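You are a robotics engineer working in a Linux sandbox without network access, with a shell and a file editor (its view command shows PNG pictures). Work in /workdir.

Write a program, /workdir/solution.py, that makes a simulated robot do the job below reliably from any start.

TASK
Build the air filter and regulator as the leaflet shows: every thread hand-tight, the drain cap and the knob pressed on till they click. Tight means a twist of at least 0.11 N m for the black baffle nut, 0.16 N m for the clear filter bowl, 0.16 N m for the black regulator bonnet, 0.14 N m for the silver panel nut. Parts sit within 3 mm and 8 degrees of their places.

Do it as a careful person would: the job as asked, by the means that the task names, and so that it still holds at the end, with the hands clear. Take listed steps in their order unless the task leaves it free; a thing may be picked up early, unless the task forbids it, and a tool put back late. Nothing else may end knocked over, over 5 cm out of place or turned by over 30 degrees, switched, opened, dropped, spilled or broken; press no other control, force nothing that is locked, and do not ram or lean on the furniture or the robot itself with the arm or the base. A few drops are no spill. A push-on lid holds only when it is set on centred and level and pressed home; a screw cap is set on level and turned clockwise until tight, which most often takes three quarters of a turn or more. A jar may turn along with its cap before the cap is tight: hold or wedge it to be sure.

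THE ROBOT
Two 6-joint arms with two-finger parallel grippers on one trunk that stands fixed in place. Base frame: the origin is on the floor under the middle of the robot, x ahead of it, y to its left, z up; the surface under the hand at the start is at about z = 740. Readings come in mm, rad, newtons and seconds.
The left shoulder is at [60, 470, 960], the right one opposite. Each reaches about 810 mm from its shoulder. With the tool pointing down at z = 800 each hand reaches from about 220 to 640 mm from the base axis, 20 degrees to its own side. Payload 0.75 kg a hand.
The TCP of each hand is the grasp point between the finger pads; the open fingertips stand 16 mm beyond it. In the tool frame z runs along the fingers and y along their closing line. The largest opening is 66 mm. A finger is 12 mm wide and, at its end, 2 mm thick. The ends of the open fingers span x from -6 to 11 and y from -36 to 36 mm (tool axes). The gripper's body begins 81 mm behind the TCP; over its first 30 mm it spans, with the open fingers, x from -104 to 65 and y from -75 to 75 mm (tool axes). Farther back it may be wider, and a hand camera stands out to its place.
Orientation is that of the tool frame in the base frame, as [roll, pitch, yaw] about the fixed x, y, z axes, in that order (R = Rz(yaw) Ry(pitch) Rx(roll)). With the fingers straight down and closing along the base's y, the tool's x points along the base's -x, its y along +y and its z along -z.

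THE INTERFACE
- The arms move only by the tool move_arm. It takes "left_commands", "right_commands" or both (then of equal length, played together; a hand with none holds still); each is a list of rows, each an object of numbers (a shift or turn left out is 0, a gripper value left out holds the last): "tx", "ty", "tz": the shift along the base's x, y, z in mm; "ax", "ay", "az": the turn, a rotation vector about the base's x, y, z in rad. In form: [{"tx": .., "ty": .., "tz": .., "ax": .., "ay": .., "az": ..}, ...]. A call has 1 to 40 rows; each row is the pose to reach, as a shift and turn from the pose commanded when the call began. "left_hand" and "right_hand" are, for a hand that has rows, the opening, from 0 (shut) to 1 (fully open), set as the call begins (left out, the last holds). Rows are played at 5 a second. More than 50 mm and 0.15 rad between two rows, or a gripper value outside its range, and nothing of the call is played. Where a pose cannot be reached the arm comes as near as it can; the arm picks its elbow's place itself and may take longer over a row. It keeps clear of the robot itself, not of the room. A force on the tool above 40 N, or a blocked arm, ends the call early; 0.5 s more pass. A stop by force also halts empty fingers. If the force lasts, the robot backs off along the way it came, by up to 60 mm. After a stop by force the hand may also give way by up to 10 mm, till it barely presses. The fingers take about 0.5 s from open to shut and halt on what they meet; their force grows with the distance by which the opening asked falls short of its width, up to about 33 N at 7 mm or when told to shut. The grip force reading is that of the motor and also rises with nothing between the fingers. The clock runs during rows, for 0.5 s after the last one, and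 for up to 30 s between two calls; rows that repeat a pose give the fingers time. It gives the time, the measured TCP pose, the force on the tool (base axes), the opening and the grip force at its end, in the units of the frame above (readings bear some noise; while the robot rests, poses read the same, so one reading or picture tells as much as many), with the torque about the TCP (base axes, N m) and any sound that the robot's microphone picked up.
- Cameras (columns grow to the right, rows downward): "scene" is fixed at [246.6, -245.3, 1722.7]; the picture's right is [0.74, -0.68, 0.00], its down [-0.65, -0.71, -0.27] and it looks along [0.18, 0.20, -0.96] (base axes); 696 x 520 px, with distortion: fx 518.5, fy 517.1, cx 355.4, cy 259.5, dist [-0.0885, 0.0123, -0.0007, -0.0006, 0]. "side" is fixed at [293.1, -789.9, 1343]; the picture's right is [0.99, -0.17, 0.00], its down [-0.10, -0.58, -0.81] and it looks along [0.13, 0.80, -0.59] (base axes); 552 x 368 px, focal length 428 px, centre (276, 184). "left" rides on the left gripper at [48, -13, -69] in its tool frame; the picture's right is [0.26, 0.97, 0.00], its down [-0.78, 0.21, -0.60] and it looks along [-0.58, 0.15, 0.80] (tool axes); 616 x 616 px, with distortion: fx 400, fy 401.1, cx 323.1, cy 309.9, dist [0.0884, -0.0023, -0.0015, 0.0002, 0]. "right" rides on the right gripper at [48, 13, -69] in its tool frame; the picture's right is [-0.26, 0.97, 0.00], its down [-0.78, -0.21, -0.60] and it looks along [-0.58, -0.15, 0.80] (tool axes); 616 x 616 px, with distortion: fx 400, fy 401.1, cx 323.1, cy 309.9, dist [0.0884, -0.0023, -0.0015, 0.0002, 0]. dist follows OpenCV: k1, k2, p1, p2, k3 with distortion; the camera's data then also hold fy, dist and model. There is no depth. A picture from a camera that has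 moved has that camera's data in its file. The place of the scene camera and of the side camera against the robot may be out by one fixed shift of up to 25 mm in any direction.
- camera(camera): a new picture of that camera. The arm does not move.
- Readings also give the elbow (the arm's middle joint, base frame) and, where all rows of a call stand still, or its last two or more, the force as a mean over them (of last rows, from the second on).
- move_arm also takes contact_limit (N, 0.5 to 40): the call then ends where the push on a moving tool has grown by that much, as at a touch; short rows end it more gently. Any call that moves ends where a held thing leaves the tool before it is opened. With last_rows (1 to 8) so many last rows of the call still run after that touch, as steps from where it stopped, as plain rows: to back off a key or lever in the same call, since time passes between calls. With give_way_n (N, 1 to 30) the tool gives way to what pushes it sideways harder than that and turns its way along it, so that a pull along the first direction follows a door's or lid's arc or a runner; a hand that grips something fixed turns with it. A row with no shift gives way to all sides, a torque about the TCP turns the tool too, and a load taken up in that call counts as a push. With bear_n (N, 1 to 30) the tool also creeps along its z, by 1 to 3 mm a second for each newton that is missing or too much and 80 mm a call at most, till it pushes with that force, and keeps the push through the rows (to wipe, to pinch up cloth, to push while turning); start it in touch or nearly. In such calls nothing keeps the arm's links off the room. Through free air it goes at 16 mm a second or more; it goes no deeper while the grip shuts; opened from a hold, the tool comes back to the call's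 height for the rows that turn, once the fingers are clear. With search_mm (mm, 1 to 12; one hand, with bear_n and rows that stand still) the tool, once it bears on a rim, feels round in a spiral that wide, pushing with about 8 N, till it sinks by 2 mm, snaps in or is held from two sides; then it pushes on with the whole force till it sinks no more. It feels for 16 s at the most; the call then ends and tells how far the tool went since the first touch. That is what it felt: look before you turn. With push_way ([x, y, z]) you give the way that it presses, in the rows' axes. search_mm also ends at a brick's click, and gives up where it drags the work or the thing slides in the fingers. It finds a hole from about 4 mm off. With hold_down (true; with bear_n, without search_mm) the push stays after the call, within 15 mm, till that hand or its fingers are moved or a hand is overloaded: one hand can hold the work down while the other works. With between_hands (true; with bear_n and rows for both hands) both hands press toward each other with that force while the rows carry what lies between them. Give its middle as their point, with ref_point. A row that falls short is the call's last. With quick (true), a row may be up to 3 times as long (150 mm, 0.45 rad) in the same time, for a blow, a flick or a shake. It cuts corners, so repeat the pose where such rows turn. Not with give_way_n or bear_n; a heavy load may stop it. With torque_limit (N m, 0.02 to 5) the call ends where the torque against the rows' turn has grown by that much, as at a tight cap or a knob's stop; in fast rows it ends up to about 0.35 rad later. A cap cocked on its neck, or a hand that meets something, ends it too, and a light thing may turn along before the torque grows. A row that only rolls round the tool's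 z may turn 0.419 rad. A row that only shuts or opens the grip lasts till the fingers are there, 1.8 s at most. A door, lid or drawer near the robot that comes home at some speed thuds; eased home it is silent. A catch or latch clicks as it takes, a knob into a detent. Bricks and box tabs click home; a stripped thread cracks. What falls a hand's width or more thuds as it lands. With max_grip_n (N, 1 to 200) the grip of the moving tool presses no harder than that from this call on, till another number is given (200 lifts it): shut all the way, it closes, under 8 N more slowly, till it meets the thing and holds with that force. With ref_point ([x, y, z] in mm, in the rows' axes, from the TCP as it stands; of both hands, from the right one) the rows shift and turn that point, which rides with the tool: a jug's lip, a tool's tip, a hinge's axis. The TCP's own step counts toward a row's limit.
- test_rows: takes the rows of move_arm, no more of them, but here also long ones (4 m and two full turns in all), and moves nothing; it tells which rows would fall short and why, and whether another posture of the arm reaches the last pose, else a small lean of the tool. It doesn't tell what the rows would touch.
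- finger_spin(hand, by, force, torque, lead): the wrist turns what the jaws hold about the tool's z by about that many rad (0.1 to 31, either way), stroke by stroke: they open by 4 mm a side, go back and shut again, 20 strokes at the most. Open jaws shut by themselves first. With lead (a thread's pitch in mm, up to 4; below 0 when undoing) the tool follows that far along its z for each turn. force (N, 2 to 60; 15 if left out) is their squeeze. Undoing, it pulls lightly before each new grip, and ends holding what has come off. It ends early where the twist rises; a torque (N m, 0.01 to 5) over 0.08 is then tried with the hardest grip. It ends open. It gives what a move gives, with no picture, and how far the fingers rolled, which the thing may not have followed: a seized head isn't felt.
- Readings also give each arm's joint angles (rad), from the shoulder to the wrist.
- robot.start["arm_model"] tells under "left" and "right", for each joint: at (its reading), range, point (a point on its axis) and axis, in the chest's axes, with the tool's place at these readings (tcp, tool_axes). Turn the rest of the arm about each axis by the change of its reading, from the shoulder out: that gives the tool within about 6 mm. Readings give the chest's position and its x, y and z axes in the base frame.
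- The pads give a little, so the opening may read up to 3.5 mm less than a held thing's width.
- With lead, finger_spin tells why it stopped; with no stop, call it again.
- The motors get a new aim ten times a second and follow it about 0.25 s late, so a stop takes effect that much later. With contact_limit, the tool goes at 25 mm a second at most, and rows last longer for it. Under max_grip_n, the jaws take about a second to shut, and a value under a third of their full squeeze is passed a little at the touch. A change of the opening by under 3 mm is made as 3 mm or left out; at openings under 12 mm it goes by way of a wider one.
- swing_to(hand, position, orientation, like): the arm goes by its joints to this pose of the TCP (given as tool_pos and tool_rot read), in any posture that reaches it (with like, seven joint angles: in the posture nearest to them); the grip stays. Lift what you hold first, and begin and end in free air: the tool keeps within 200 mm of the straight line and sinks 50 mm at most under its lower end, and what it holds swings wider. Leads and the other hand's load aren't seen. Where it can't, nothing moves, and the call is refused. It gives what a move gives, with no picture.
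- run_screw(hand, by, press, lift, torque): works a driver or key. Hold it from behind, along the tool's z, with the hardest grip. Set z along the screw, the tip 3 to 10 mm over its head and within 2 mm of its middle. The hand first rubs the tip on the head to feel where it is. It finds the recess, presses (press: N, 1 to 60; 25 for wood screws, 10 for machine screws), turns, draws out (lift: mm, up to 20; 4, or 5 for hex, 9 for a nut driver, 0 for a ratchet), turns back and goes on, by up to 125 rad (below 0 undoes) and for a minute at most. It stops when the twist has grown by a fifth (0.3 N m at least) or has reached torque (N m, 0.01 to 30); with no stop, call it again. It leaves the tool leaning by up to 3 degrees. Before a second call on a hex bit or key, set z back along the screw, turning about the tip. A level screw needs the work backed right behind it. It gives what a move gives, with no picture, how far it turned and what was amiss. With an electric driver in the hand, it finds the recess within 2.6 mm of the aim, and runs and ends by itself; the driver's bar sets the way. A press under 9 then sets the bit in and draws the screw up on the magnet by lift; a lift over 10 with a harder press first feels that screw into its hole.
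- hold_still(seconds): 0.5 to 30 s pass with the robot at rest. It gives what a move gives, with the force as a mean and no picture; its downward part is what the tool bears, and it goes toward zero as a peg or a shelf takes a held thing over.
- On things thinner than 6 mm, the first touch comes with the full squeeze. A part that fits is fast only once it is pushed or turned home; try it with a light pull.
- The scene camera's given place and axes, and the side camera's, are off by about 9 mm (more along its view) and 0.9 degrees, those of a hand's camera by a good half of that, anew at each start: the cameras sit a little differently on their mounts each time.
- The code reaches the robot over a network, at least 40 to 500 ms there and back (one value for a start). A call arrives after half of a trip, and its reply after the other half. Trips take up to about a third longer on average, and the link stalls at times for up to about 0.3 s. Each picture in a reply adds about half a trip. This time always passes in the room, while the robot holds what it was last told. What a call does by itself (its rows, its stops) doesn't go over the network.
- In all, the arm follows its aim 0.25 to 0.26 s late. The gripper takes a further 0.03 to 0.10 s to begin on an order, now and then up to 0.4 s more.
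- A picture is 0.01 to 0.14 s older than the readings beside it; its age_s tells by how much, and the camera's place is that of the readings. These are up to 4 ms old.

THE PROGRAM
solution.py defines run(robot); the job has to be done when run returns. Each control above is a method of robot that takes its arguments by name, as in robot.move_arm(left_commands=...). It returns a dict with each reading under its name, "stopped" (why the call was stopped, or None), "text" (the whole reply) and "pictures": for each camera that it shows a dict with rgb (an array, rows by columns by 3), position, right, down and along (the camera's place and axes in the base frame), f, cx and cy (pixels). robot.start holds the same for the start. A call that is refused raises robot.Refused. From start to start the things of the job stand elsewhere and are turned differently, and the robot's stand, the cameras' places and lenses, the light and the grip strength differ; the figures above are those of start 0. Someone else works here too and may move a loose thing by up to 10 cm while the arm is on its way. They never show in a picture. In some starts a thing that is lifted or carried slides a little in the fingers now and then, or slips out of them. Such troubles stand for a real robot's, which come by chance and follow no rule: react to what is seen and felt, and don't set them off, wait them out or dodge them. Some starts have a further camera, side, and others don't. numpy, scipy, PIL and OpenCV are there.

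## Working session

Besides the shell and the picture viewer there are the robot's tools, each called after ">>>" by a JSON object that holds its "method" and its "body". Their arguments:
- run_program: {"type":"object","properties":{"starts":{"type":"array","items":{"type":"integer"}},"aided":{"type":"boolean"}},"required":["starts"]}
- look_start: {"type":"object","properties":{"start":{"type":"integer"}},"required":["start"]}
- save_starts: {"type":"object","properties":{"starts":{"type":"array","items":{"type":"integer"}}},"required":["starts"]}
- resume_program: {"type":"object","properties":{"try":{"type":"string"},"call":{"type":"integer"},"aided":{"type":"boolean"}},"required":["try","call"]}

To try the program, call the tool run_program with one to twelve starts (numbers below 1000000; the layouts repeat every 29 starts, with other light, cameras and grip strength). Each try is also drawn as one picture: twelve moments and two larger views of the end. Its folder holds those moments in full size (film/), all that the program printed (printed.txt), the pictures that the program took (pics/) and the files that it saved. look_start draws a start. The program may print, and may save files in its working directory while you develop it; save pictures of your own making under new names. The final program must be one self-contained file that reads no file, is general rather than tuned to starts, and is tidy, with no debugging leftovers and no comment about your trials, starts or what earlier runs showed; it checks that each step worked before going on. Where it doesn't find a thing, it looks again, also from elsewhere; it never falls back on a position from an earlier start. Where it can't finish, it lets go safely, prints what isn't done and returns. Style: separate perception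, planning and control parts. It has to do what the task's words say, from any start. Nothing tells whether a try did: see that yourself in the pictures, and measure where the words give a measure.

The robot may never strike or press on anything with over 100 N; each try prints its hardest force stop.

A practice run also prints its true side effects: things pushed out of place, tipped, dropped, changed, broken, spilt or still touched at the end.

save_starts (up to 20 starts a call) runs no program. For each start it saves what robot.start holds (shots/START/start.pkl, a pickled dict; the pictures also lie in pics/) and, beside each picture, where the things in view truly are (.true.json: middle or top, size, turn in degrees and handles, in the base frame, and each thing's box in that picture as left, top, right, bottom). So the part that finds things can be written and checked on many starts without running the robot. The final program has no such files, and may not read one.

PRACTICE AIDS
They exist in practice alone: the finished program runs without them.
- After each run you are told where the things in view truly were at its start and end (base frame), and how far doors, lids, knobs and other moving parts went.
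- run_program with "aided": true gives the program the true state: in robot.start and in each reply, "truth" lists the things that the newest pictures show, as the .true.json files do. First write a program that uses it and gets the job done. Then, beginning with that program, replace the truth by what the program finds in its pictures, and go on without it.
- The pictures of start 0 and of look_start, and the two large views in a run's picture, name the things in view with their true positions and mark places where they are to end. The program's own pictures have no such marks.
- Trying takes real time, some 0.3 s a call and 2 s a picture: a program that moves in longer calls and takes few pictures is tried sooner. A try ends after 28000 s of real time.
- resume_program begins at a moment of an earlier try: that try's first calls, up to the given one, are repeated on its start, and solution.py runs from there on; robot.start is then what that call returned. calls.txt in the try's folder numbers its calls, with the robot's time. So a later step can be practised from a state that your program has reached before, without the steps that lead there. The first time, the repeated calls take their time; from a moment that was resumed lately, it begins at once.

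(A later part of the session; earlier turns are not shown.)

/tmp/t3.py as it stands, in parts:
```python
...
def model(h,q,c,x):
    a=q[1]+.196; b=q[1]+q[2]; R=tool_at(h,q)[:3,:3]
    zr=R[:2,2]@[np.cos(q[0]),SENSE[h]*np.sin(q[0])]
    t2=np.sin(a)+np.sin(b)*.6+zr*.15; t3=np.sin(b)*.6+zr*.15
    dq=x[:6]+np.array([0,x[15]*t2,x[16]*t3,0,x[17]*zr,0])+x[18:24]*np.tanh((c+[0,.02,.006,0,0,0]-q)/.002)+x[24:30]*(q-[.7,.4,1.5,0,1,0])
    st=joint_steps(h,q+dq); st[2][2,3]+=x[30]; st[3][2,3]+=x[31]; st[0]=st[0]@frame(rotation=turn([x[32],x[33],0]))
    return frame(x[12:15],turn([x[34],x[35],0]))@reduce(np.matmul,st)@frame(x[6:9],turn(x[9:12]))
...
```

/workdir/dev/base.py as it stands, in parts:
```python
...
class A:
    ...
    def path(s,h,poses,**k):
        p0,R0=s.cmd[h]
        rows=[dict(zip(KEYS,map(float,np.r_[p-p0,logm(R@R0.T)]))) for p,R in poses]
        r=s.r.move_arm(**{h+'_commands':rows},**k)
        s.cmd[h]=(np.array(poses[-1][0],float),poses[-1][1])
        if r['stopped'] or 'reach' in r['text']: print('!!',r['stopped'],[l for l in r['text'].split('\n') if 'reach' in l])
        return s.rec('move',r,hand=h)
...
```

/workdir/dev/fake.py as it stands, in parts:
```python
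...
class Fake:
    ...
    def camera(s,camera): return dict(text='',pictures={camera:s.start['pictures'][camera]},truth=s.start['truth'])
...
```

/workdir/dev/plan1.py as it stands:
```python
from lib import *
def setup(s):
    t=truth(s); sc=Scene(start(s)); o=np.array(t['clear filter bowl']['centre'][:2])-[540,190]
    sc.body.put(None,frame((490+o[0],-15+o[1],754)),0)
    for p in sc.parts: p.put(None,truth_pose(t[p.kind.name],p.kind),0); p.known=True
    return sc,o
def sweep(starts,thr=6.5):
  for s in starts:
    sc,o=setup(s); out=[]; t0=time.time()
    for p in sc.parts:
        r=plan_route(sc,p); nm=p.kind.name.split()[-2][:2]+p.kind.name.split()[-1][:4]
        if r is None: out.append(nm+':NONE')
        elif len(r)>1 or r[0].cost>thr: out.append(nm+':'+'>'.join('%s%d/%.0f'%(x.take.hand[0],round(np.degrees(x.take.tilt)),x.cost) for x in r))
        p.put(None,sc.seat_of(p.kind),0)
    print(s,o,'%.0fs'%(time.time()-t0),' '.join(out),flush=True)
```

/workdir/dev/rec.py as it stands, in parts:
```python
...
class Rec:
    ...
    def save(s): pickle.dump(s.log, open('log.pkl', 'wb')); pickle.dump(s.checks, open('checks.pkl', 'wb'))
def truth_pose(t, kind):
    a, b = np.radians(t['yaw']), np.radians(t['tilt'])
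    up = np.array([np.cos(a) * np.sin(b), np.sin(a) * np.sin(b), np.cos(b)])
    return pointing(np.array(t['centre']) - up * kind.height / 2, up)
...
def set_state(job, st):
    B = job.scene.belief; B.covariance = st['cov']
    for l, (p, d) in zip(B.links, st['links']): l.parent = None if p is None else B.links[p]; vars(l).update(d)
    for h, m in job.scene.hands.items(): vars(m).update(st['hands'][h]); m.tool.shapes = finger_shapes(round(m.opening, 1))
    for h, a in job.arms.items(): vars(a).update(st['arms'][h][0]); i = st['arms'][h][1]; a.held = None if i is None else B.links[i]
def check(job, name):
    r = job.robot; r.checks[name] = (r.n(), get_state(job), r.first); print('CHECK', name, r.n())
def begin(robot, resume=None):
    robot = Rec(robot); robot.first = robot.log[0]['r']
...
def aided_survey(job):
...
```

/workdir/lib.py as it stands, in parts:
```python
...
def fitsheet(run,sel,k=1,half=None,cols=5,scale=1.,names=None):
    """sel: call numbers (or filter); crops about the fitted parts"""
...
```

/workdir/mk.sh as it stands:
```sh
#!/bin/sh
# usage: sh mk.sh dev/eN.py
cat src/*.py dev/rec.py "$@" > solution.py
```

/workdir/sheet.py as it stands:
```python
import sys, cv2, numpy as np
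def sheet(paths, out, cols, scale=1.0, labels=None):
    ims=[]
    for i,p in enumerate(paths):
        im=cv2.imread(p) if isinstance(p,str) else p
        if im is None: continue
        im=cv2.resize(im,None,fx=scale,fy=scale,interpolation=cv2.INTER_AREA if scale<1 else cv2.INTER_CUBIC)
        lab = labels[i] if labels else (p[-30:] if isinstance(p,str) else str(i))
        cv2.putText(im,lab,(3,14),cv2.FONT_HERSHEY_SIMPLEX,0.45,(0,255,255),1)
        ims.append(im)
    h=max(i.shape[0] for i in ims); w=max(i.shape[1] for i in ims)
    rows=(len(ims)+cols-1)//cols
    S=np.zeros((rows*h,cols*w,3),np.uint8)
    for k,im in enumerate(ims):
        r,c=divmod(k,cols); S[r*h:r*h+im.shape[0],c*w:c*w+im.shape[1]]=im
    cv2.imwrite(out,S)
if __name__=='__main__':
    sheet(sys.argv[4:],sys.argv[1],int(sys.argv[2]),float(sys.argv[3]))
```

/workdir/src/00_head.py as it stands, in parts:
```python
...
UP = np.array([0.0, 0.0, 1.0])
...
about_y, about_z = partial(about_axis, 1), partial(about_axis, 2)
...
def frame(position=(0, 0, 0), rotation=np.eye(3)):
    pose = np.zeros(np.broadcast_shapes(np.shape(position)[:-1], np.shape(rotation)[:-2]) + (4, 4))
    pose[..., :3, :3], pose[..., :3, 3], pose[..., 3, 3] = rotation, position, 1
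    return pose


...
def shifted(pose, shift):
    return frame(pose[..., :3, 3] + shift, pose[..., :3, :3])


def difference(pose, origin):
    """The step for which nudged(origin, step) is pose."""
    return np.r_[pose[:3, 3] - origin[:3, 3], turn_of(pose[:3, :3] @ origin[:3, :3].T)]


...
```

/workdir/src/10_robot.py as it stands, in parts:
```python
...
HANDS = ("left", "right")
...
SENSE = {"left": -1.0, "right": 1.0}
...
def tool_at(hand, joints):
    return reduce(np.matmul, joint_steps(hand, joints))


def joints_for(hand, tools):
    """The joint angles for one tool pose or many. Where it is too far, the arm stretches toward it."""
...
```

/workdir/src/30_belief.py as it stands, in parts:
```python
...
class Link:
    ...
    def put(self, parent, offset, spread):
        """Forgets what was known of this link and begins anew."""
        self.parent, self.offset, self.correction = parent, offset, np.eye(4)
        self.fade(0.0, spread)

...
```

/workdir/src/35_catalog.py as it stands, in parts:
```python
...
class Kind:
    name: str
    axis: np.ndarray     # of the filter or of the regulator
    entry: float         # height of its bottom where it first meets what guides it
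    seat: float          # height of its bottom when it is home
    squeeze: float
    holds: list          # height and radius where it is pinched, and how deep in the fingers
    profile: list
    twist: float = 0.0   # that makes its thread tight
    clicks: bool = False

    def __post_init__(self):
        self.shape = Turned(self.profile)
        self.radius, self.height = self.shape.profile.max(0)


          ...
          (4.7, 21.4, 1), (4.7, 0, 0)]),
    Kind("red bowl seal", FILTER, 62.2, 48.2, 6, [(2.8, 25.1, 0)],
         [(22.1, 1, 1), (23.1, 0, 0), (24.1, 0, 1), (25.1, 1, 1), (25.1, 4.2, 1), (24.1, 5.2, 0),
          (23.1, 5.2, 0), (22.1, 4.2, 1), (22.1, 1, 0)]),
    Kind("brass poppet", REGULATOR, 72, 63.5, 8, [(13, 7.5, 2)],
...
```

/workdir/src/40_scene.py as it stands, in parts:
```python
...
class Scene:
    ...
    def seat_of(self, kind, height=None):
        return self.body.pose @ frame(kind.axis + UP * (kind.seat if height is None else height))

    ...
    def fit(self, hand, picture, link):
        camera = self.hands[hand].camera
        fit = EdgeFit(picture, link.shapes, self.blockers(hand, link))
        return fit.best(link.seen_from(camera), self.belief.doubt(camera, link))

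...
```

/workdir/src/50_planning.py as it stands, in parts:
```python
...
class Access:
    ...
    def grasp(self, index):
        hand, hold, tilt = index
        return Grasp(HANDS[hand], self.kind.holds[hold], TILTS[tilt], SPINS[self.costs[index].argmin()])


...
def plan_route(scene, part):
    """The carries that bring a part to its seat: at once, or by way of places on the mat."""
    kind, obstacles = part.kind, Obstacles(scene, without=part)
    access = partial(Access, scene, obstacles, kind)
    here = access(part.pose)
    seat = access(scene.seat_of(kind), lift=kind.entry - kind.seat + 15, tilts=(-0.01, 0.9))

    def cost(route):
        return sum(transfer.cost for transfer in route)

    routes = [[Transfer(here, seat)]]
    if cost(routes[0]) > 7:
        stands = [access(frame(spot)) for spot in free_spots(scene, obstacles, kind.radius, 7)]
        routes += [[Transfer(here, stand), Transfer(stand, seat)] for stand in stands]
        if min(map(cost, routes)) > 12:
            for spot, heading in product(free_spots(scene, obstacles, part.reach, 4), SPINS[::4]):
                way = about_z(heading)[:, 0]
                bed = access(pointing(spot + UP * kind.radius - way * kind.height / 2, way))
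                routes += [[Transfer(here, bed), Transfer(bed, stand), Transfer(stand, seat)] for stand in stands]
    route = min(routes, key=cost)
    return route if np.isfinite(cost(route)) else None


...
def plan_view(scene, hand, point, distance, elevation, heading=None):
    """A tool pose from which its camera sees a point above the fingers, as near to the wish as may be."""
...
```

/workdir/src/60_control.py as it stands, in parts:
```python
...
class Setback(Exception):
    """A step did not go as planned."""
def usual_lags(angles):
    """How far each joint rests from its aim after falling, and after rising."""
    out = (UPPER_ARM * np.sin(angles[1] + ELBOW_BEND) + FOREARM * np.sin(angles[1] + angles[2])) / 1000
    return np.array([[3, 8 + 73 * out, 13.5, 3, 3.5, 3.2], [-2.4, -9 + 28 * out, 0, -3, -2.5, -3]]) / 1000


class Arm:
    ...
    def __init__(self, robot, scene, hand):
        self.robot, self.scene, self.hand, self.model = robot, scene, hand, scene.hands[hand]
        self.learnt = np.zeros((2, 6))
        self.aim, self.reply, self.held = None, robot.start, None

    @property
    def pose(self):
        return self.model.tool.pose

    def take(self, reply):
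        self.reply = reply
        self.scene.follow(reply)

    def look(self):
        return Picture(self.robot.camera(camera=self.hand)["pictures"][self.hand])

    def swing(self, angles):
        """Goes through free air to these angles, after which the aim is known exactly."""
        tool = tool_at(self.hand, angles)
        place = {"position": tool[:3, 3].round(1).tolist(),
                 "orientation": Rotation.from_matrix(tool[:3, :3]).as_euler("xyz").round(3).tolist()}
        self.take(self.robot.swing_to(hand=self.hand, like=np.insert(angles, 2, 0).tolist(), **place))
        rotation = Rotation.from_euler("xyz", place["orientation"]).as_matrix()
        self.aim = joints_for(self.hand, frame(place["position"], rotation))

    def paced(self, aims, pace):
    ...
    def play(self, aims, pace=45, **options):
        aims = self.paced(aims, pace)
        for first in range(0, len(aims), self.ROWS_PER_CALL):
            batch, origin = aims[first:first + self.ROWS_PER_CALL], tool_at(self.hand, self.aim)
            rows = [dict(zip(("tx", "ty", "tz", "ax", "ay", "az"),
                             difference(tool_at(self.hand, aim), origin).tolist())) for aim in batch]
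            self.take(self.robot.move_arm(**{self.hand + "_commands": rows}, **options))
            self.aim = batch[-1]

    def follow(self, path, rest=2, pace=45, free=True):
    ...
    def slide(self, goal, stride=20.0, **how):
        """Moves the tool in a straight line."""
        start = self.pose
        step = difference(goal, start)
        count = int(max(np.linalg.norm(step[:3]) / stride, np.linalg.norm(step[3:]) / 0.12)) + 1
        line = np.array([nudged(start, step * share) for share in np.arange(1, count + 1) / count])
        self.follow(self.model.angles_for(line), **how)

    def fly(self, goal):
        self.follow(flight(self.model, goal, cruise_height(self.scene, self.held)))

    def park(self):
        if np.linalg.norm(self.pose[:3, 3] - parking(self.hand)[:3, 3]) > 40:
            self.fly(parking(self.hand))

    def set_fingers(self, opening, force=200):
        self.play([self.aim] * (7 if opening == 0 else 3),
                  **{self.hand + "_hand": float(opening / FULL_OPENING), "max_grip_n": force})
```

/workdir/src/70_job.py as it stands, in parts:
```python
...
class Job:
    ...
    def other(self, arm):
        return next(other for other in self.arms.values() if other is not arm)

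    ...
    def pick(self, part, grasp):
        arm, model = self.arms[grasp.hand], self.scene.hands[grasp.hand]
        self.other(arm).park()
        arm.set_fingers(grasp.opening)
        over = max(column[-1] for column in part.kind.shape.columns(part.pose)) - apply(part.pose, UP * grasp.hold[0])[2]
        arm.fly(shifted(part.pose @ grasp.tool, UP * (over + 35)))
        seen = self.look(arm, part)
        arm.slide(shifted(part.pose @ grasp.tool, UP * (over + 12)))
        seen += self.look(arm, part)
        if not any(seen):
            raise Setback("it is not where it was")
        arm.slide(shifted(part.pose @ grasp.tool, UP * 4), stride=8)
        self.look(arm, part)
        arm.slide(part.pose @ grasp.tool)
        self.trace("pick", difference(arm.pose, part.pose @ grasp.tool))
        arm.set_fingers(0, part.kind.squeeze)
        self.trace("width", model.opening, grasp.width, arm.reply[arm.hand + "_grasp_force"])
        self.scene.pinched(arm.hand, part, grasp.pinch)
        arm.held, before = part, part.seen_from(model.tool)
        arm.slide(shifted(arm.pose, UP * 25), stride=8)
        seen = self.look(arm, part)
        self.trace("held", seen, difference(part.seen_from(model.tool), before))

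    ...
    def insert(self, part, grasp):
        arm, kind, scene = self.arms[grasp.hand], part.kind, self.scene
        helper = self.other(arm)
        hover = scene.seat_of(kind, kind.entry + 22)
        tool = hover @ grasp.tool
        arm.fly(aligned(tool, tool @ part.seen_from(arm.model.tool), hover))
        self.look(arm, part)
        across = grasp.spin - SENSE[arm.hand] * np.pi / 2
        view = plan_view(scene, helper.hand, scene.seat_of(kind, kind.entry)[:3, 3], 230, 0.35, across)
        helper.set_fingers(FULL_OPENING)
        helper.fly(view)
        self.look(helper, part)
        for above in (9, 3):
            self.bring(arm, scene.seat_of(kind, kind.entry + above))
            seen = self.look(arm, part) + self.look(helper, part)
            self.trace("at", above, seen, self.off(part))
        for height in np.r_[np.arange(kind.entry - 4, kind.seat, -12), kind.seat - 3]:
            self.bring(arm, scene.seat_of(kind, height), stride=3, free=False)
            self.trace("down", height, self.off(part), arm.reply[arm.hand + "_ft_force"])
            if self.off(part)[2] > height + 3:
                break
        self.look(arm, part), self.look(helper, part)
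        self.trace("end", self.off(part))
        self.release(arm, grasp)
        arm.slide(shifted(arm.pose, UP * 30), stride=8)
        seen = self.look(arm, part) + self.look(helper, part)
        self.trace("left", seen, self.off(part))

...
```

View /workdir/v/a.png

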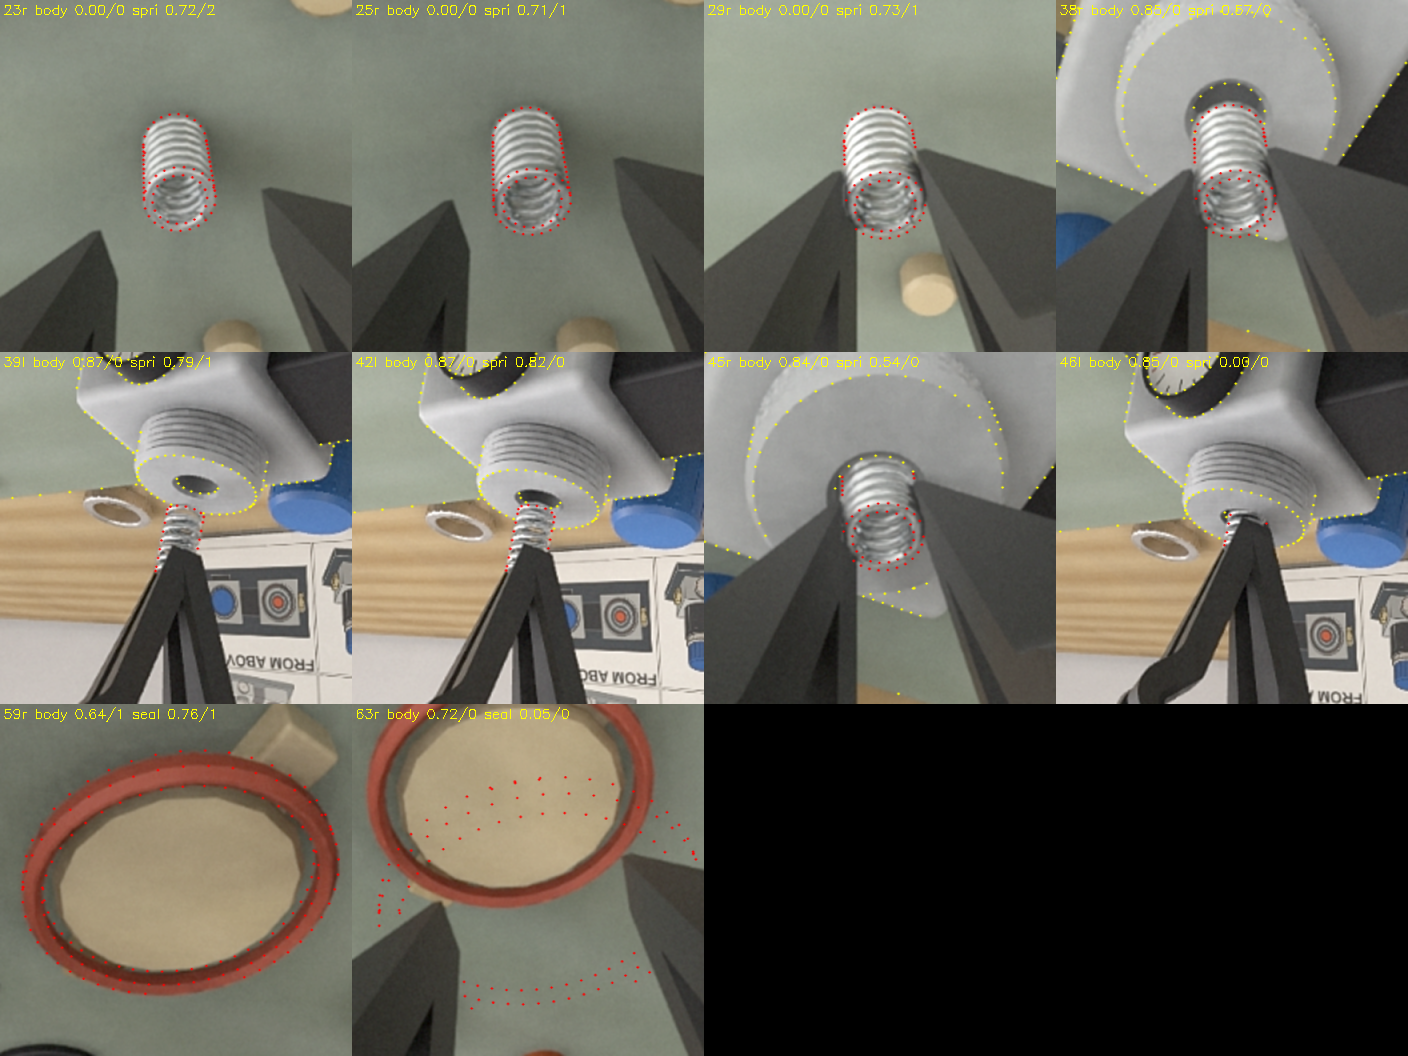

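```bash
cd /workdir && python3 - <<'E'
import re
p='src/60_control.py'; s=open(p).read()
s=s.replace('''        self.aim, self.reply, self.held = None, robot.start, None
''','''        self.aim, self.origin, self.reply, self.held = None, None, robot.start, None
''')
s=s.replace('''        self.aim = joints_for(self.hand, frame(place["position"], rotation))
''','''        self.origin = frame(place["position"], rotation)
        self.aim = joints_for(self.hand, self.origin)
''')
s=s.replace('''            batch, origin = aims[first:first + self.ROWS_PER_CALL], tool_at(self.hand, self.aim)
''','''            batch = aims[first:first + self.ROWS_PER_CALL]
''')
s=s.replace('''difference(tool_at(self.hand, aim), origin).tolist()''','''difference(tool_at(self.hand, aim), self.origin).tolist()''')
s=s.replace('''            self.aim = batch[-1]
''','''            self.aim, self.origin = batch[-1], tool_at(self.hand, batch[-1])
            if "commanded pose is now" in self.reply["text"]:
                self.origin = self.model.read
                self.aim = self.model.angles - usual_lags(self.model.angles).mean(0)
                raise Setback(self.reply["stopped"] or "the arm fell short")
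''')
open(p,'w').write(s)
p='src/35_catalog.py'; s=open(p).read()
s=s.replace('''62.2, 48.2, 6, [(2.8, 25.1, 0)]''','''62.2, 48.2, 3, [(2.6, 25.1, 4)]''')
open(p,'w').write(s)
p='dev/rec.py'; s=open(p).read()
s=s.replace('''    for h, a in job.arms.items(): vars(a).update(st['arms'][h][0]); i''','''    for h, a in job.arms.items():
        vars(a).update(st['arms'][h][0])
        if a.origin is None: a.origin = tool_at(h, a.aim)
        i''')
open(p,'w').write(s)
E
cat > dev/e10.py <<'E'
RESUME=('013',1)
def run(robot):
    job=begin(robot,RESUME)
    try: go(job)
    finally: job.robot.save()
def refind(job,p):
    T={t['name']:t for t in job.robot.camera(camera='scene')['truth']}
    for h in HANDS: T.update({t['name']:t for t in job.robot.camera(camera=h)['truth']})
    t=T[p.kind.name]; p.put(job.scene.room, truth_pose(t, p.kind), (2, 2, .4, .004, .004, 0) if t['tilt'] == 0 else (2, 2, 2, .06, .06, 0))
def go(job):
    if not RESUME: aided_survey(job)
    for i,p in enumerate(job.scene.parts[:7]):
        if RESUME and i<RESUME[1]: continue
        check(job,i)
        for k in range(2):
            r=plan_route(job.scene,p); t=r[0]
            print(p.kind.name,len(r),t.take.hand,np.degrees([t.take.tilt,t.take.spin,t.leave.spin]))
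            try: job.pick(p,t.take); break
            except Setback as e:
                if 'not where' not in str(e): raise
                print('refind'); refind(job,p)
        job.insert(p,t.leave)
    check(job,7)
E
sh mk.sh dev/e10.py; ls runs/013_start0; grep -n "^ *5[01]" runs/013_start0/calls.txt | cut -c1-150
```

```text
calls.txt
checks.pkl
film
film.png
log.pkl
pics
printed.txt
solution.py
50:50 77.7 s camera
51:51 82.9 s move_arm
```

>>> {"method": "resume_program", "body": {"try": "013_start0", "call": 50, "aided": true}}

```text
start 0: the program crashed; ended at 78 s after 0 calls; force stops 0; side effects: none; picture: runs/014_start0/film.png
truly, at the start (base frame, mm): red bowl seal middle [345.0, 70.0, 761.0], turned -90.0 degrees; white swirl vane middle [345.0, 150.0, 758.0], turned -90.0 degrees; bronze filter element middle [345.0, 225.0, 768.0], turned -90.0 degrees; black bowl guard middle [465.0, 225.0, 782.0], turned -90.0 degrees; small valve spring middle [379.0, -295.0, 763.0], turned -123.0 degrees; brass poppet middle [414.0, -179.0, 767.0], turned 104.0 degrees; white valve seat middle [345.0, -350.0, 763.0], turned -90.0 degrees; black diaphragm middle [285.0, -377.0, 755.0], turned -58.0 degrees; green main spring middle [308.0, -112.0, 768.0], turned 42.0 degrees; steel spring button middle [562.0, -354.0, 759.0], turned 127.0 degrees; black baffle nut middle [423.0, 87.0, 759.0], turned -124.0 degrees; clear filter bowl middle [540.0, 140.0, 800.0], turned -90.0 degrees; orange drain cap middle [430.0, 145.0, 759.0], turned -90.0 degrees; black regulator bonnet middle [499.0, -386.0, 778.0], turned -69.0 degrees; silver panel nut middle [631.0, -289.0, 745.0], turned -159.0 degrees; blue adjusting knob middle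 [587.0, -120.0, 767.0], turned -140.0 degrees
truly, at the end (base frame, mm): red bowl seal middle [345.0, 70.0, 761.0], turned -90.0 degrees; white swirl vane middle [345.0, 150.0, 758.0], turned -90.0 degrees; bronze filter element middle [345.0, 225.0, 768.0], turned -90.0 degrees; black bowl guard middle [465.0, 225.0, 782.0], turned -90.0 degrees; small valve spring middle [490.0, -113.0, 815.0], turned -118.0 degrees; brass poppet middle [414.0, -179.0, 767.0], turned 104.0 degrees; white valve seat middle [345.0, -350.0, 763.0], turned -90.0 degrees; black diaphragm middle [285.0, -377.0, 755.0], turned -58.0 degrees; green main spring middle [308.0, -112.0, 768.0], turned 42.0 degrees; steel spring button middle [562.0, -354.0, 759.0], turned 127.0 degrees; black baffle nut middle [423.0, 87.0, 759.0], turned -124.0 degrees; clear filter bowl middle [540.0, 140.0, 800.0], turned -90.0 degrees; orange drain cap middle [430.0, 145.0, 759.0], turned -90.0 degrees; black regulator bonnet middle [504.0, -385.0, 778.0], turned 14.0 degrees; silver panel nut middle [631.0, -289.0, 745.0], turned -159.0 degrees; blue adjusting knob middle [587.0, -120.0, 767.0], turned -140.0 degrees
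resumed [np.float64(0.1), np.float64(0.2)]
CHECK 1 50
Traceback (most recent call last):
  File "solution.py", line 1401, in run
    try: go(job)
         ~~^^^^^
  File "solution.py", line 1413, in go
    r=plan_route(job.scene,p); t=r[0]
                                 ~^^^
TypeError: 'NoneType' object is not subscriptable
```

```bash
cd /workdir && python3 - <<'E'
p='src/35_catalog.py'; s=open(p).read()
s=s.replace('''    clicks: bool = False
''','''    clicks: bool = False
    drop: float = 0.0    # how far above its seat it is let go
''')
s=s.replace('''(22.1, 4.2, 1), (22.1, 1, 0)]),''','''(22.1, 4.2, 1), (22.1, 1, 0)], drop=4.5),''')
open(p,'w').write(s)
p='src/50_planning.py'; s=open(p).read()
s=s.replace('''access(scene.seat_of(kind), lift''','''access(scene.seat_of(kind, kind.seat + kind.drop), lift''')
open(p,'w').write(s)
p='src/70_job.py'; s=open(p).read()
s=s.replace('''np.r_[np.arange(kind.entry - 4, kind.seat, -12), kind.seat - 3]''','''np.r_[np.arange(kind.entry - 4, kind.seat + kind.drop, -12), kind.seat + (kind.drop or -3)]''')
open(p,'w').write(s)
E
sh mk.sh dev/e10.py; python3 - <<'E'
import sys; sys.path.insert(0,'/workdir'); exec(open('/workdir/dev/plan1.py').read())
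sweep([0],0)
E
```

```text
0 [  0. -50.] 4s vaspri:r5/2 boseal:r20/3 brpopp:r5/2 swvane:l30/3 vaseat:r5/2 fielem:l30/2 bldiap:r15/2 banut:r30/2 maspri:r10/2 spbutt:r10/2 rebonn:r40/3 fibowl:l35/2 panut:r15/2 boguar:l35/3 adknob:r35/3 drcap:l30/3
```

>>> {"method": "resume_program", "body": {"try": "013_start0", "call": 50, "aided": true}}

```text
start 0: the program crashed; ended at 100 s after 12 calls; force stops 0; side effects: none; picture: runs/015_start0/film.png
truly, at the start (base frame, mm): red bowl seal middle [345.0, 70.0, 761.0], turned -90.0 degrees; white swirl vane middle [345.0, 150.0, 758.0], turned -90.0 degrees; bronze filter element middle [345.0, 225.0, 768.0], turned -90.0 degrees; black bowl guard middle [465.0, 225.0, 782.0], turned -90.0 degrees; small valve spring middle [379.0, -295.0, 763.0], turned -123.0 degrees; brass poppet middle [414.0, -179.0, 767.0], turned 104.0 degrees; white valve seat middle [345.0, -350.0, 763.0], turned -90.0 degrees; black diaphragm middle [285.0, -377.0, 755.0], turned -58.0 degrees; green main spring middle [308.0, -112.0, 768.0], turned 42.0 degrees; steel spring button middle [562.0, -354.0, 759.0], turned 127.0 degrees; black baffle nut middle [423.0, 87.0, 759.0], turned -124.0 degrees; clear filter bowl middle [540.0, 140.0, 800.0], turned -90.0 degrees; orange drain cap middle [430.0, 145.0, 759.0], turned -90.0 degrees; black regulator bonnet middle [499.0, -386.0, 778.0], turned -69.0 degrees; silver panel nut middle [631.0, -289.0, 745.0], turned -159.0 degrees; blue adjusting knob middle [587.0, -120.0, 767.0], turned -140.0 degrees
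truly, at the end (base frame, mm): red bowl seal middle [345.0, 71.0, 761.0], turned -85.0 degrees; white swirl vane middle [345.0, 150.0, 758.0], turned -90.0 degrees; bronze filter element middle [345.0, 225.0, 768.0], turned -90.0 degrees; black bowl guard middle [465.0, 225.0, 782.0], turned -90.0 degrees; small valve spring middle [490.0, -113.0, 815.0], turned -118.0 degrees; brass poppet middle [414.0, -179.0, 767.0], turned 104.0 degrees; white valve seat middle [345.0, -350.0, 763.0], turned -90.0 degrees; black diaphragm middle [285.0, -377.0, 755.0], turned -58.0 degrees; green main spring middle [308.0, -112.0, 768.0], turned 42.0 degrees; steel spring button middle [562.0, -354.0, 759.0], turned 127.0 degrees; black baffle nut middle [423.0, 87.0, 759.0], turned -124.0 degrees; clear filter bowl middle [540.0, 140.0, 800.0], turned -90.0 degrees; orange drain cap middle [430.0, 145.0, 759.0], turned -90.0 degrees; black regulator bonnet middle [504.0, -385.0, 778.0], turned 14.0 degrees; silver panel nut middle [631.0, -289.0, 745.0], turned -159.0 degrees; blue adjusting knob middle [587.0, -120.0, 767.0], turned -140.0 degrees
resumed [np.float64(0.2), np.float64(0.4)]
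CHECK 1 50
red bowl seal 1 right [20. 50. 50.]
  60 pick [ 0.  -1.4 -1.9 -0.2  0.2 -0.1]
  61 width 49.6 50.2 3.9
!! 62 move_arm stopped in row 7 (right hand): the held thing left the tool; the commanded pose is now the measured one ['stopped in row 7 (right hand): the held thing left the tool; the commanded pose is now the measured one']
Traceback (most recent call last):
  File "solution.py", line 1402, in run
    try: go(job)
         ~~^^^^^
  File "solution.py", line 1416, in go
    try: job.pick(p,t.take); break
         ~~~~~~~~^^^^^^^^^^
  File "solution.py", line 1270, in pick
    arm.slide(shifted(arm.pose, UP * 25), stride=8)
    ~~~~~~~~~^^^^^^^^^^^^^^^^^^^^^^^^^^^^^^^^^^^^^^
  File "solution.py", line 1219, in slide
    self.follow(self.model.angles_for(line), **how)
    ~~~~~~~~~~~^^^^^^^^^^^^^^^^^^^^^^^^^^^^^^^^^^^^
  File "solution.py", line 1209, in follow
    self.play(aims + aims[-1:] * rest, pace)
    ~~~~~~~~~^^^^^^^^^^^^^^^^^^^^^^^^^^^^^^^
  File "solution.py", line 1195, in play
    raise Setback(self.reply["stopped"] or "the arm fell short")
<run_path>.Setback: stopped in row 7 (right hand): the held thing left the tool; the commanded pose is now the measured one
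```

```bash
cd /workdir && cat > dev/e11.py <<'E'
RESUME=('013',1)
def run(robot):
    job=begin(robot,RESUME)
    try: go(job)
    except Setback as e: print(e)
    finally: job.robot.save()
def go(job):
    p=job.scene.parts[1]; g=plan_route(job.scene,p)[0].take; arm=job.arms[g.hand]; h=job.other(arm); h.park()
    arm.set_fingers(g.opening); arm.fly(shifted(p.pose@g.tool,UP*35)); job.look(arm,p)
    h.fly(plan_view(job.scene,h.hand,p.middle,200,.5,g.spin-SENSE[arm.hand]*np.pi/2)); job.look(h,p)
    for z in (12,4,0,0):
        arm.slide(shifted(p.pose@g.tool,UP*z),stride=8); job.look(arm,p); job.trace(z,difference(arm.pose,p.pose@g.tool))
    job.look(h,p); check(job,'g')
    arm.set_fingers(0,4); job.look(arm,p); job.look(h,p); p0=arm.pose
    for z in (2,4,6,9,12,16,22):
        try: arm.slide(shifted(p0,UP*z))
        finally: job.trace(z,difference(arm.pose,p0),arm.model.opening,arm.reply['right_grasp_force'],arm.reply['right_ft_force']); job.look(arm,p); job.look(h,p)
E
sh mk.sh dev/e11.py
```

```text
(no output)
```

>>> {"method": "resume_program", "body": {"try": "013_start0", "call": 50, "aided": true}}

```text
start 0: the program ran to its end; ended at 111 s after 28 calls; force stops 0; side effects: fr seal is still touched; picture: runs/016_start0/film.png
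truly, at the start (base frame, mm): red bowl seal middle [345.0, 70.0, 761.0], turned -90.0 degrees; white swirl vane middle [345.0, 150.0, 758.0], turned -90.0 degrees; bronze filter element middle [345.0, 225.0, 768.0], turned -90.0 degrees; black bowl guard middle [465.0, 225.0, 782.0], turned -90.0 degrees; small valve spring middle [379.0, -295.0, 763.0], turned -123.0 degrees; brass poppet middle [414.0, -179.0, 767.0], turned 104.0 degrees; white valve seat middle [345.0, -350.0, 763.0], turned -90.0 degrees; black diaphragm middle [285.0, -377.0, 755.0], turned -58.0 degrees; green main spring middle [308.0, -112.0, 768.0], turned 42.0 degrees; steel spring button middle [562.0, -354.0, 759.0], turned 127.0 degrees; black baffle nut middle [423.0, 87.0, 759.0], turned -124.0 degrees; clear filter bowl middle [540.0, 140.0, 800.0], turned -90.0 degrees; orange drain cap middle [430.0, 145.0, 759.0], turned -90.0 degrees; black regulator bonnet middle [499.0, -386.0, 778.0], turned -69.0 degrees; silver panel nut middle [631.0, -289.0, 745.0], turned -159.0 degrees; blue adjusting knob middle [587.0, -120.0, 767.0], turned -140.0 degrees
truly, at the end (base frame, mm): red bowl seal middle [345.0, 89.0, 761.0], turned -108.0 degrees; white swirl vane middle [345.0, 150.0, 758.0], turned -90.0 degrees; bronze filter element middle [345.0, 225.0, 768.0], turned -90.0 degrees; black bowl guard middle [465.0, 225.0, 782.0], turned -90.0 degrees; small valve spring middle [490.0, -113.0, 815.0], turned -118.0 degrees; brass poppet middle [414.0, -179.0, 767.0], turned 104.0 degrees; white valve seat middle [345.0, -350.0, 763.0], turned -90.0 degrees; black diaphragm middle [285.0, -377.0, 755.0], turned -58.0 degrees; green main spring middle [308.0, -112.0, 768.0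], turned 42.0 degrees; steel spring button middle [562.0, -354.0, 759.0], turned 127.0 degrees; black baffle nut middle [423.0, 87.0, 759.0], turned -124.0 degrees; clear filter bowl middle [540.0, 140.0, 800.0], turned -90.0 degrees; orange drain cap middle [430.0, 145.0, 759.0], turned -90.0 degrees; black regulator bonnet middle [504.0, -385.0, 778.0], turned 14.0 degrees; silver panel nut middle [631.0, -289.0, 745.0], turned -159.0 degrees; blue adjusting knob middle [587.0, -120.0, 767.0], turned -140.0 degrees
resumed [np.float64(0.2), np.float64(0.4)]
  59 12 [ 0.1 -1.8  9.6 -0.3  0.4  0.2]
  61 4 [-1.3 -2.8 -0.2 -0.7  0.6  0.1]
  63 0 [-0.1 -0.1 -0.6  0.   0.3 -0.1]
  65 0 [ 0.6  0.1  0.1 -0.1 -0.2 -0.2]
CHECK g 66
  70 2 [-0.3 -0.5 -0.  -0.1 -0.  -0. ] 49.5 5.8 [7.2, 16.7, -0.9]
  73 4 [-0.5 -0.6  1.6 -0.4  0.2  0.1] 49.1 4.0 [0.4, 3.0, -5.8]
!! 76 move_arm stopped in row 3 (right hand): the held thing left the tool; the commanded pose is now the measured one ['stopped in row 3 (right hand): the held thing left the tool; the commanded pose is now the measured one']
  76 6 [ 1.6  0.6  6.8  0.4 -0.2 -0.1] 28.9 0.1 [-1.7, -4.3, 0.8]
stopped in row 3 (right hand): the held thing left the tool; the commanded pose is now the measured one
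```

```bash
cd /workdir && python3 - <<'E'
from lib import *
fitsheet('016',range(64,80),k=2,half=130,cols=4,scale=.7)
E
```

```text
(no output)
```

View /workdir/v/a.png

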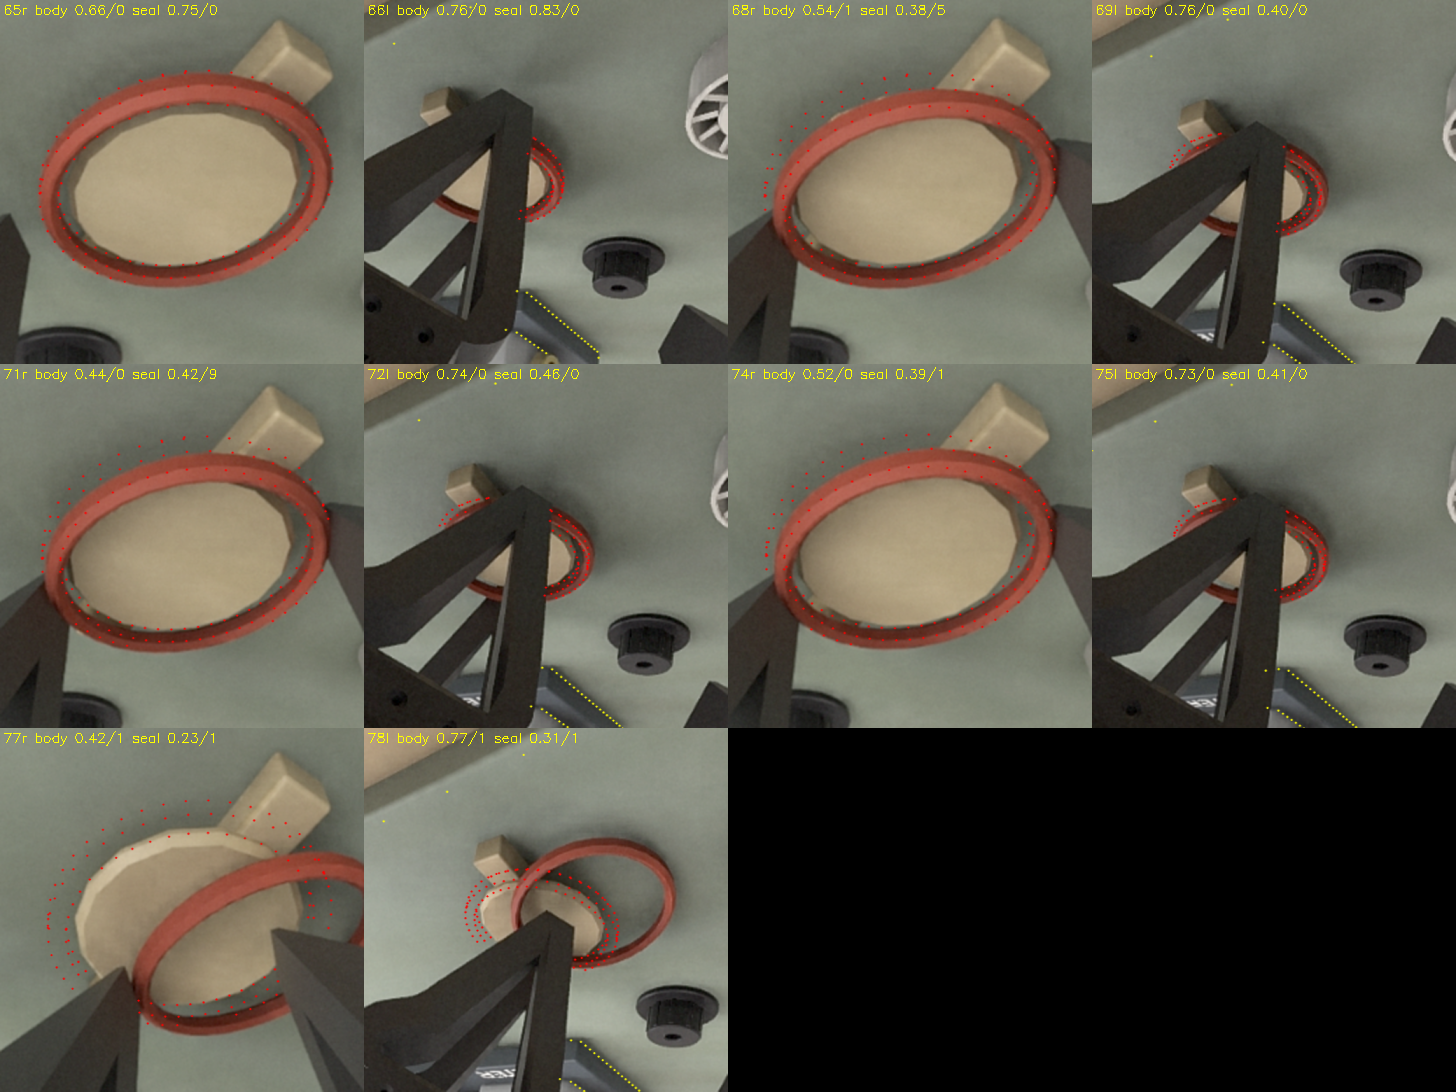

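```bash
cd /workdir && cat > dev/e12.py <<'E'
RESUME=('016','g')
def run(robot):
    job=begin(robot,RESUME)
    try: go(job)
    except Setback as e: print(e)
    finally: job.robot.save()
def tr(job,p,h):
    t={t['name']:t for t in job.robot.log[-1]['r']['truth']}.get(p.kind.name); return t and (t['centre'],t['tilt'],t['yaw'])
def go(job):
    p=job.scene.parts[1]; g=plan_route(job.scene,p)[0].take; arm=job.arms[g.hand]; h=job.other(arm)
    p0=p.pose@g.tool; w=about_z(np.arctan2(p0[1,2],p0[0,2]))[:,0]
    for d,z in ((3,0),(6,0),(-3,0),(0,-2),(3,-2),(3,2)):
        goal=shifted(p0,w*d+UP*z); arm.slide(goal); arm.slide(goal); e=difference(arm.pose,goal)
        arm.set_fingers(0,4); arm.play([arm.aim]*6); pic=arm.look(); job.scene.fit(arm.hand,pic,p)
        job.trace(d,z,e,arm.model.opening,arm.reply['right_grasp_force'],tr(job,p,arm.hand)); arm.set_fingers(g.opening)
E
sh mk.sh dev/e12.py
```

```text
(no output)
```

>>> {"method": "resume_program", "body": {"try": "016_start0", "call": 66, "aided": true}}

```text
start 0: the program ran to its end; ended at 157 s after 36 calls; force stops 0; side effects: none; picture: runs/017_start0/film.png
truly, at the start (base frame, mm): red bowl seal middle [345.0, 70.0, 761.0], turned -90.0 degrees; white swirl vane middle [345.0, 150.0, 758.0], turned -90.0 degrees; bronze filter element middle [345.0, 225.0, 768.0], turned -90.0 degrees; black bowl guard middle [465.0, 225.0, 782.0], turned -90.0 degrees; small valve spring middle [379.0, -295.0, 763.0], turned -123.0 degrees; brass poppet middle [414.0, -179.0, 767.0], turned 104.0 degrees; white valve seat middle [345.0, -350.0, 763.0], turned -90.0 degrees; black diaphragm middle [285.0, -377.0, 755.0], turned -58.0 degrees; green main spring middle [308.0, -112.0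, 768.0], turned 42.0 degrees; steel spring button middle [562.0, -354.0, 759.0], turned 127.0 degrees; black baffle nut middle [423.0, 87.0, 759.0], turned -124.0 degrees; clear filter bowl middle [540.0, 140.0, 800.0], turned -90.0 degrees; orange drain cap middle [430.0, 145.0, 759.0], turned -90.0 degrees; black regulator bonnet middle [499.0, -386.0, 778.0], turned -69.0 degrees; silver panel nut middle [631.0, -289.0, 745.0], turned -159.0 degrees; blue adjusting knob middle [587.0, -120.0, 767.0], turned -140.0 degrees
truly, at the end (base frame, mm): red bowl seal middle [345.0, 69.0, 761.0], turned -101.0 degrees; white swirl vane middle [345.0, 150.0, 758.0], turned -90.0 degrees; bronze filter element middle [345.0, 225.0, 768.0], turned -90.0 degrees; black bowl guard middle [465.0, 225.0, 782.0], turned -90.0 degrees; small valve spring middle [490.0, -113.0, 815.0], turned -118.0 degrees; brass poppet middle [414.0, -179.0, 767.0], turned 104.0 degrees; white valve seat middle [345.0, -350.0, 763.0], turned -90.0 degrees; black diaphragm middle [285.0, -378.0, 755.0], turned -58.0 degrees; green main spring middle [308.0, -112.0, 768.0], turned 42.0 degrees; steel spring button middle [562.0, -354.0, 759.0], turned 127.0 degrees; black baffle nut middle [423.0, 87.0, 759.0], turned -124.0 degrees; clear filter bowl middle [540.0, 140.0, 800.0], turned -90.0 degrees; orange drain cap middle [430.0, 145.0, 759.0], turned -90.0 degrees; black regulator bonnet middle [504.0, -385.0, 778.0], turned 14.0 degrees; silver panel nut middle [631.0, -289.0, 745.0], turned -159.0 degrees; blue adjusting knob middle [587.0, -120.0, 767.0], turned -140.0 degrees
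resumed [np.float64(0.1), np.float64(0.2)]
  71 3 0 [-0.3  0.1 -1.  -0.1  0.1  0.3] 49.0 5.5 ([345.0, 69.0, 762.0], 1, -92.0)
  77 6 0 [-0.5 -0.4 -0.8  0.  -0.  -0.2] 46.2 1.8 ([346.0, 69.0, 763.0], 2, -97.0)
  83 -3 0 [-0.6 -0.3 -1.1 -0.3  0.1  0. ] 48.8 5.0 ([345.0, 70.0, 762.0], 5, -97.0)
  89 0 -2 [ 1.3  1.3 -0.   0.2 -0.1  0.3] 48.8 5.3 ([345.0, 69.0, 762.0], 1, -97.0)
  95 3 -2 [ 0.4  0.1 -0.4  0.1 -0.1  0.2] 49.1 4.8 ([345.0, 72.0, 762.0], 2, -100.0)
  101 3 2 [-0.6  0.1 -0.5 -0.2  0.2 -0.2] 49.1 4.3 ([345.0, 69.0, 762.0], 1, -101.0)
```

```bash
cd /workdir && python3 - <<'E'
from lib import *
fitsheet('017',range(64,110),k=2,half=130,cols=3,scale=.9)
E
```

```text
(no output)
```

View /workdir/v/a.png

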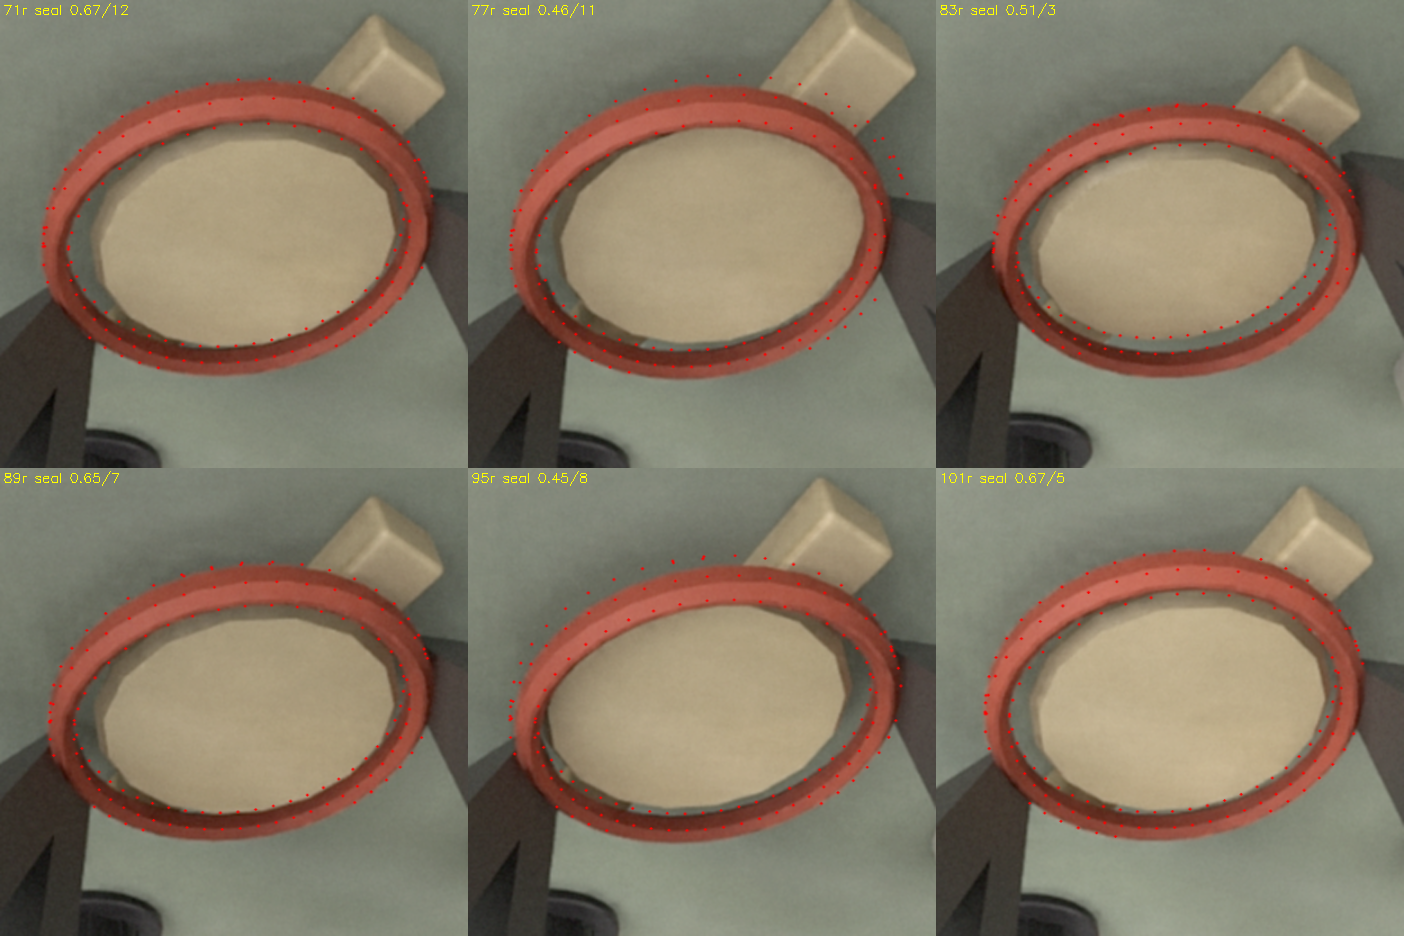

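```bash
cd /workdir && python3 - <<'E'
p='src/35_catalog.py'; s=open(p).read()
s=s.replace('''    drop: float = 0.0 ''','''    squash: float = 0.0  # a soft thing is pinched by so much, not with a force
    drop: float = 0.0 ''')
s=s.replace('''drop=4.5),''','''squash=2.6, drop=4.5),''')
open(p,'w').write(s)
p='src/70_job.py'; s=open(p).read()
s=s.replace('''arm.set_fingers(0, part.kind.squeeze)''','''arm.set_fingers(grasp.width - part.kind.squash if part.kind.squash else 0, part.kind.squeeze)''')
open(p,'w').write(s)
p='src/60_control.py'; s=open(p).read()
s=s.replace('''(7 if opening == 0 else 3)''','''(7 if force < 200 else 3)''')
open(p,'w').write(s)
E
sed -i 's/^    finally: job.robot.save()/    except Setback as e: print(e)\n    finally: job.robot.save()/' dev/e10.py; sh mk.sh dev/e10.py
```

```text
(no output)
```

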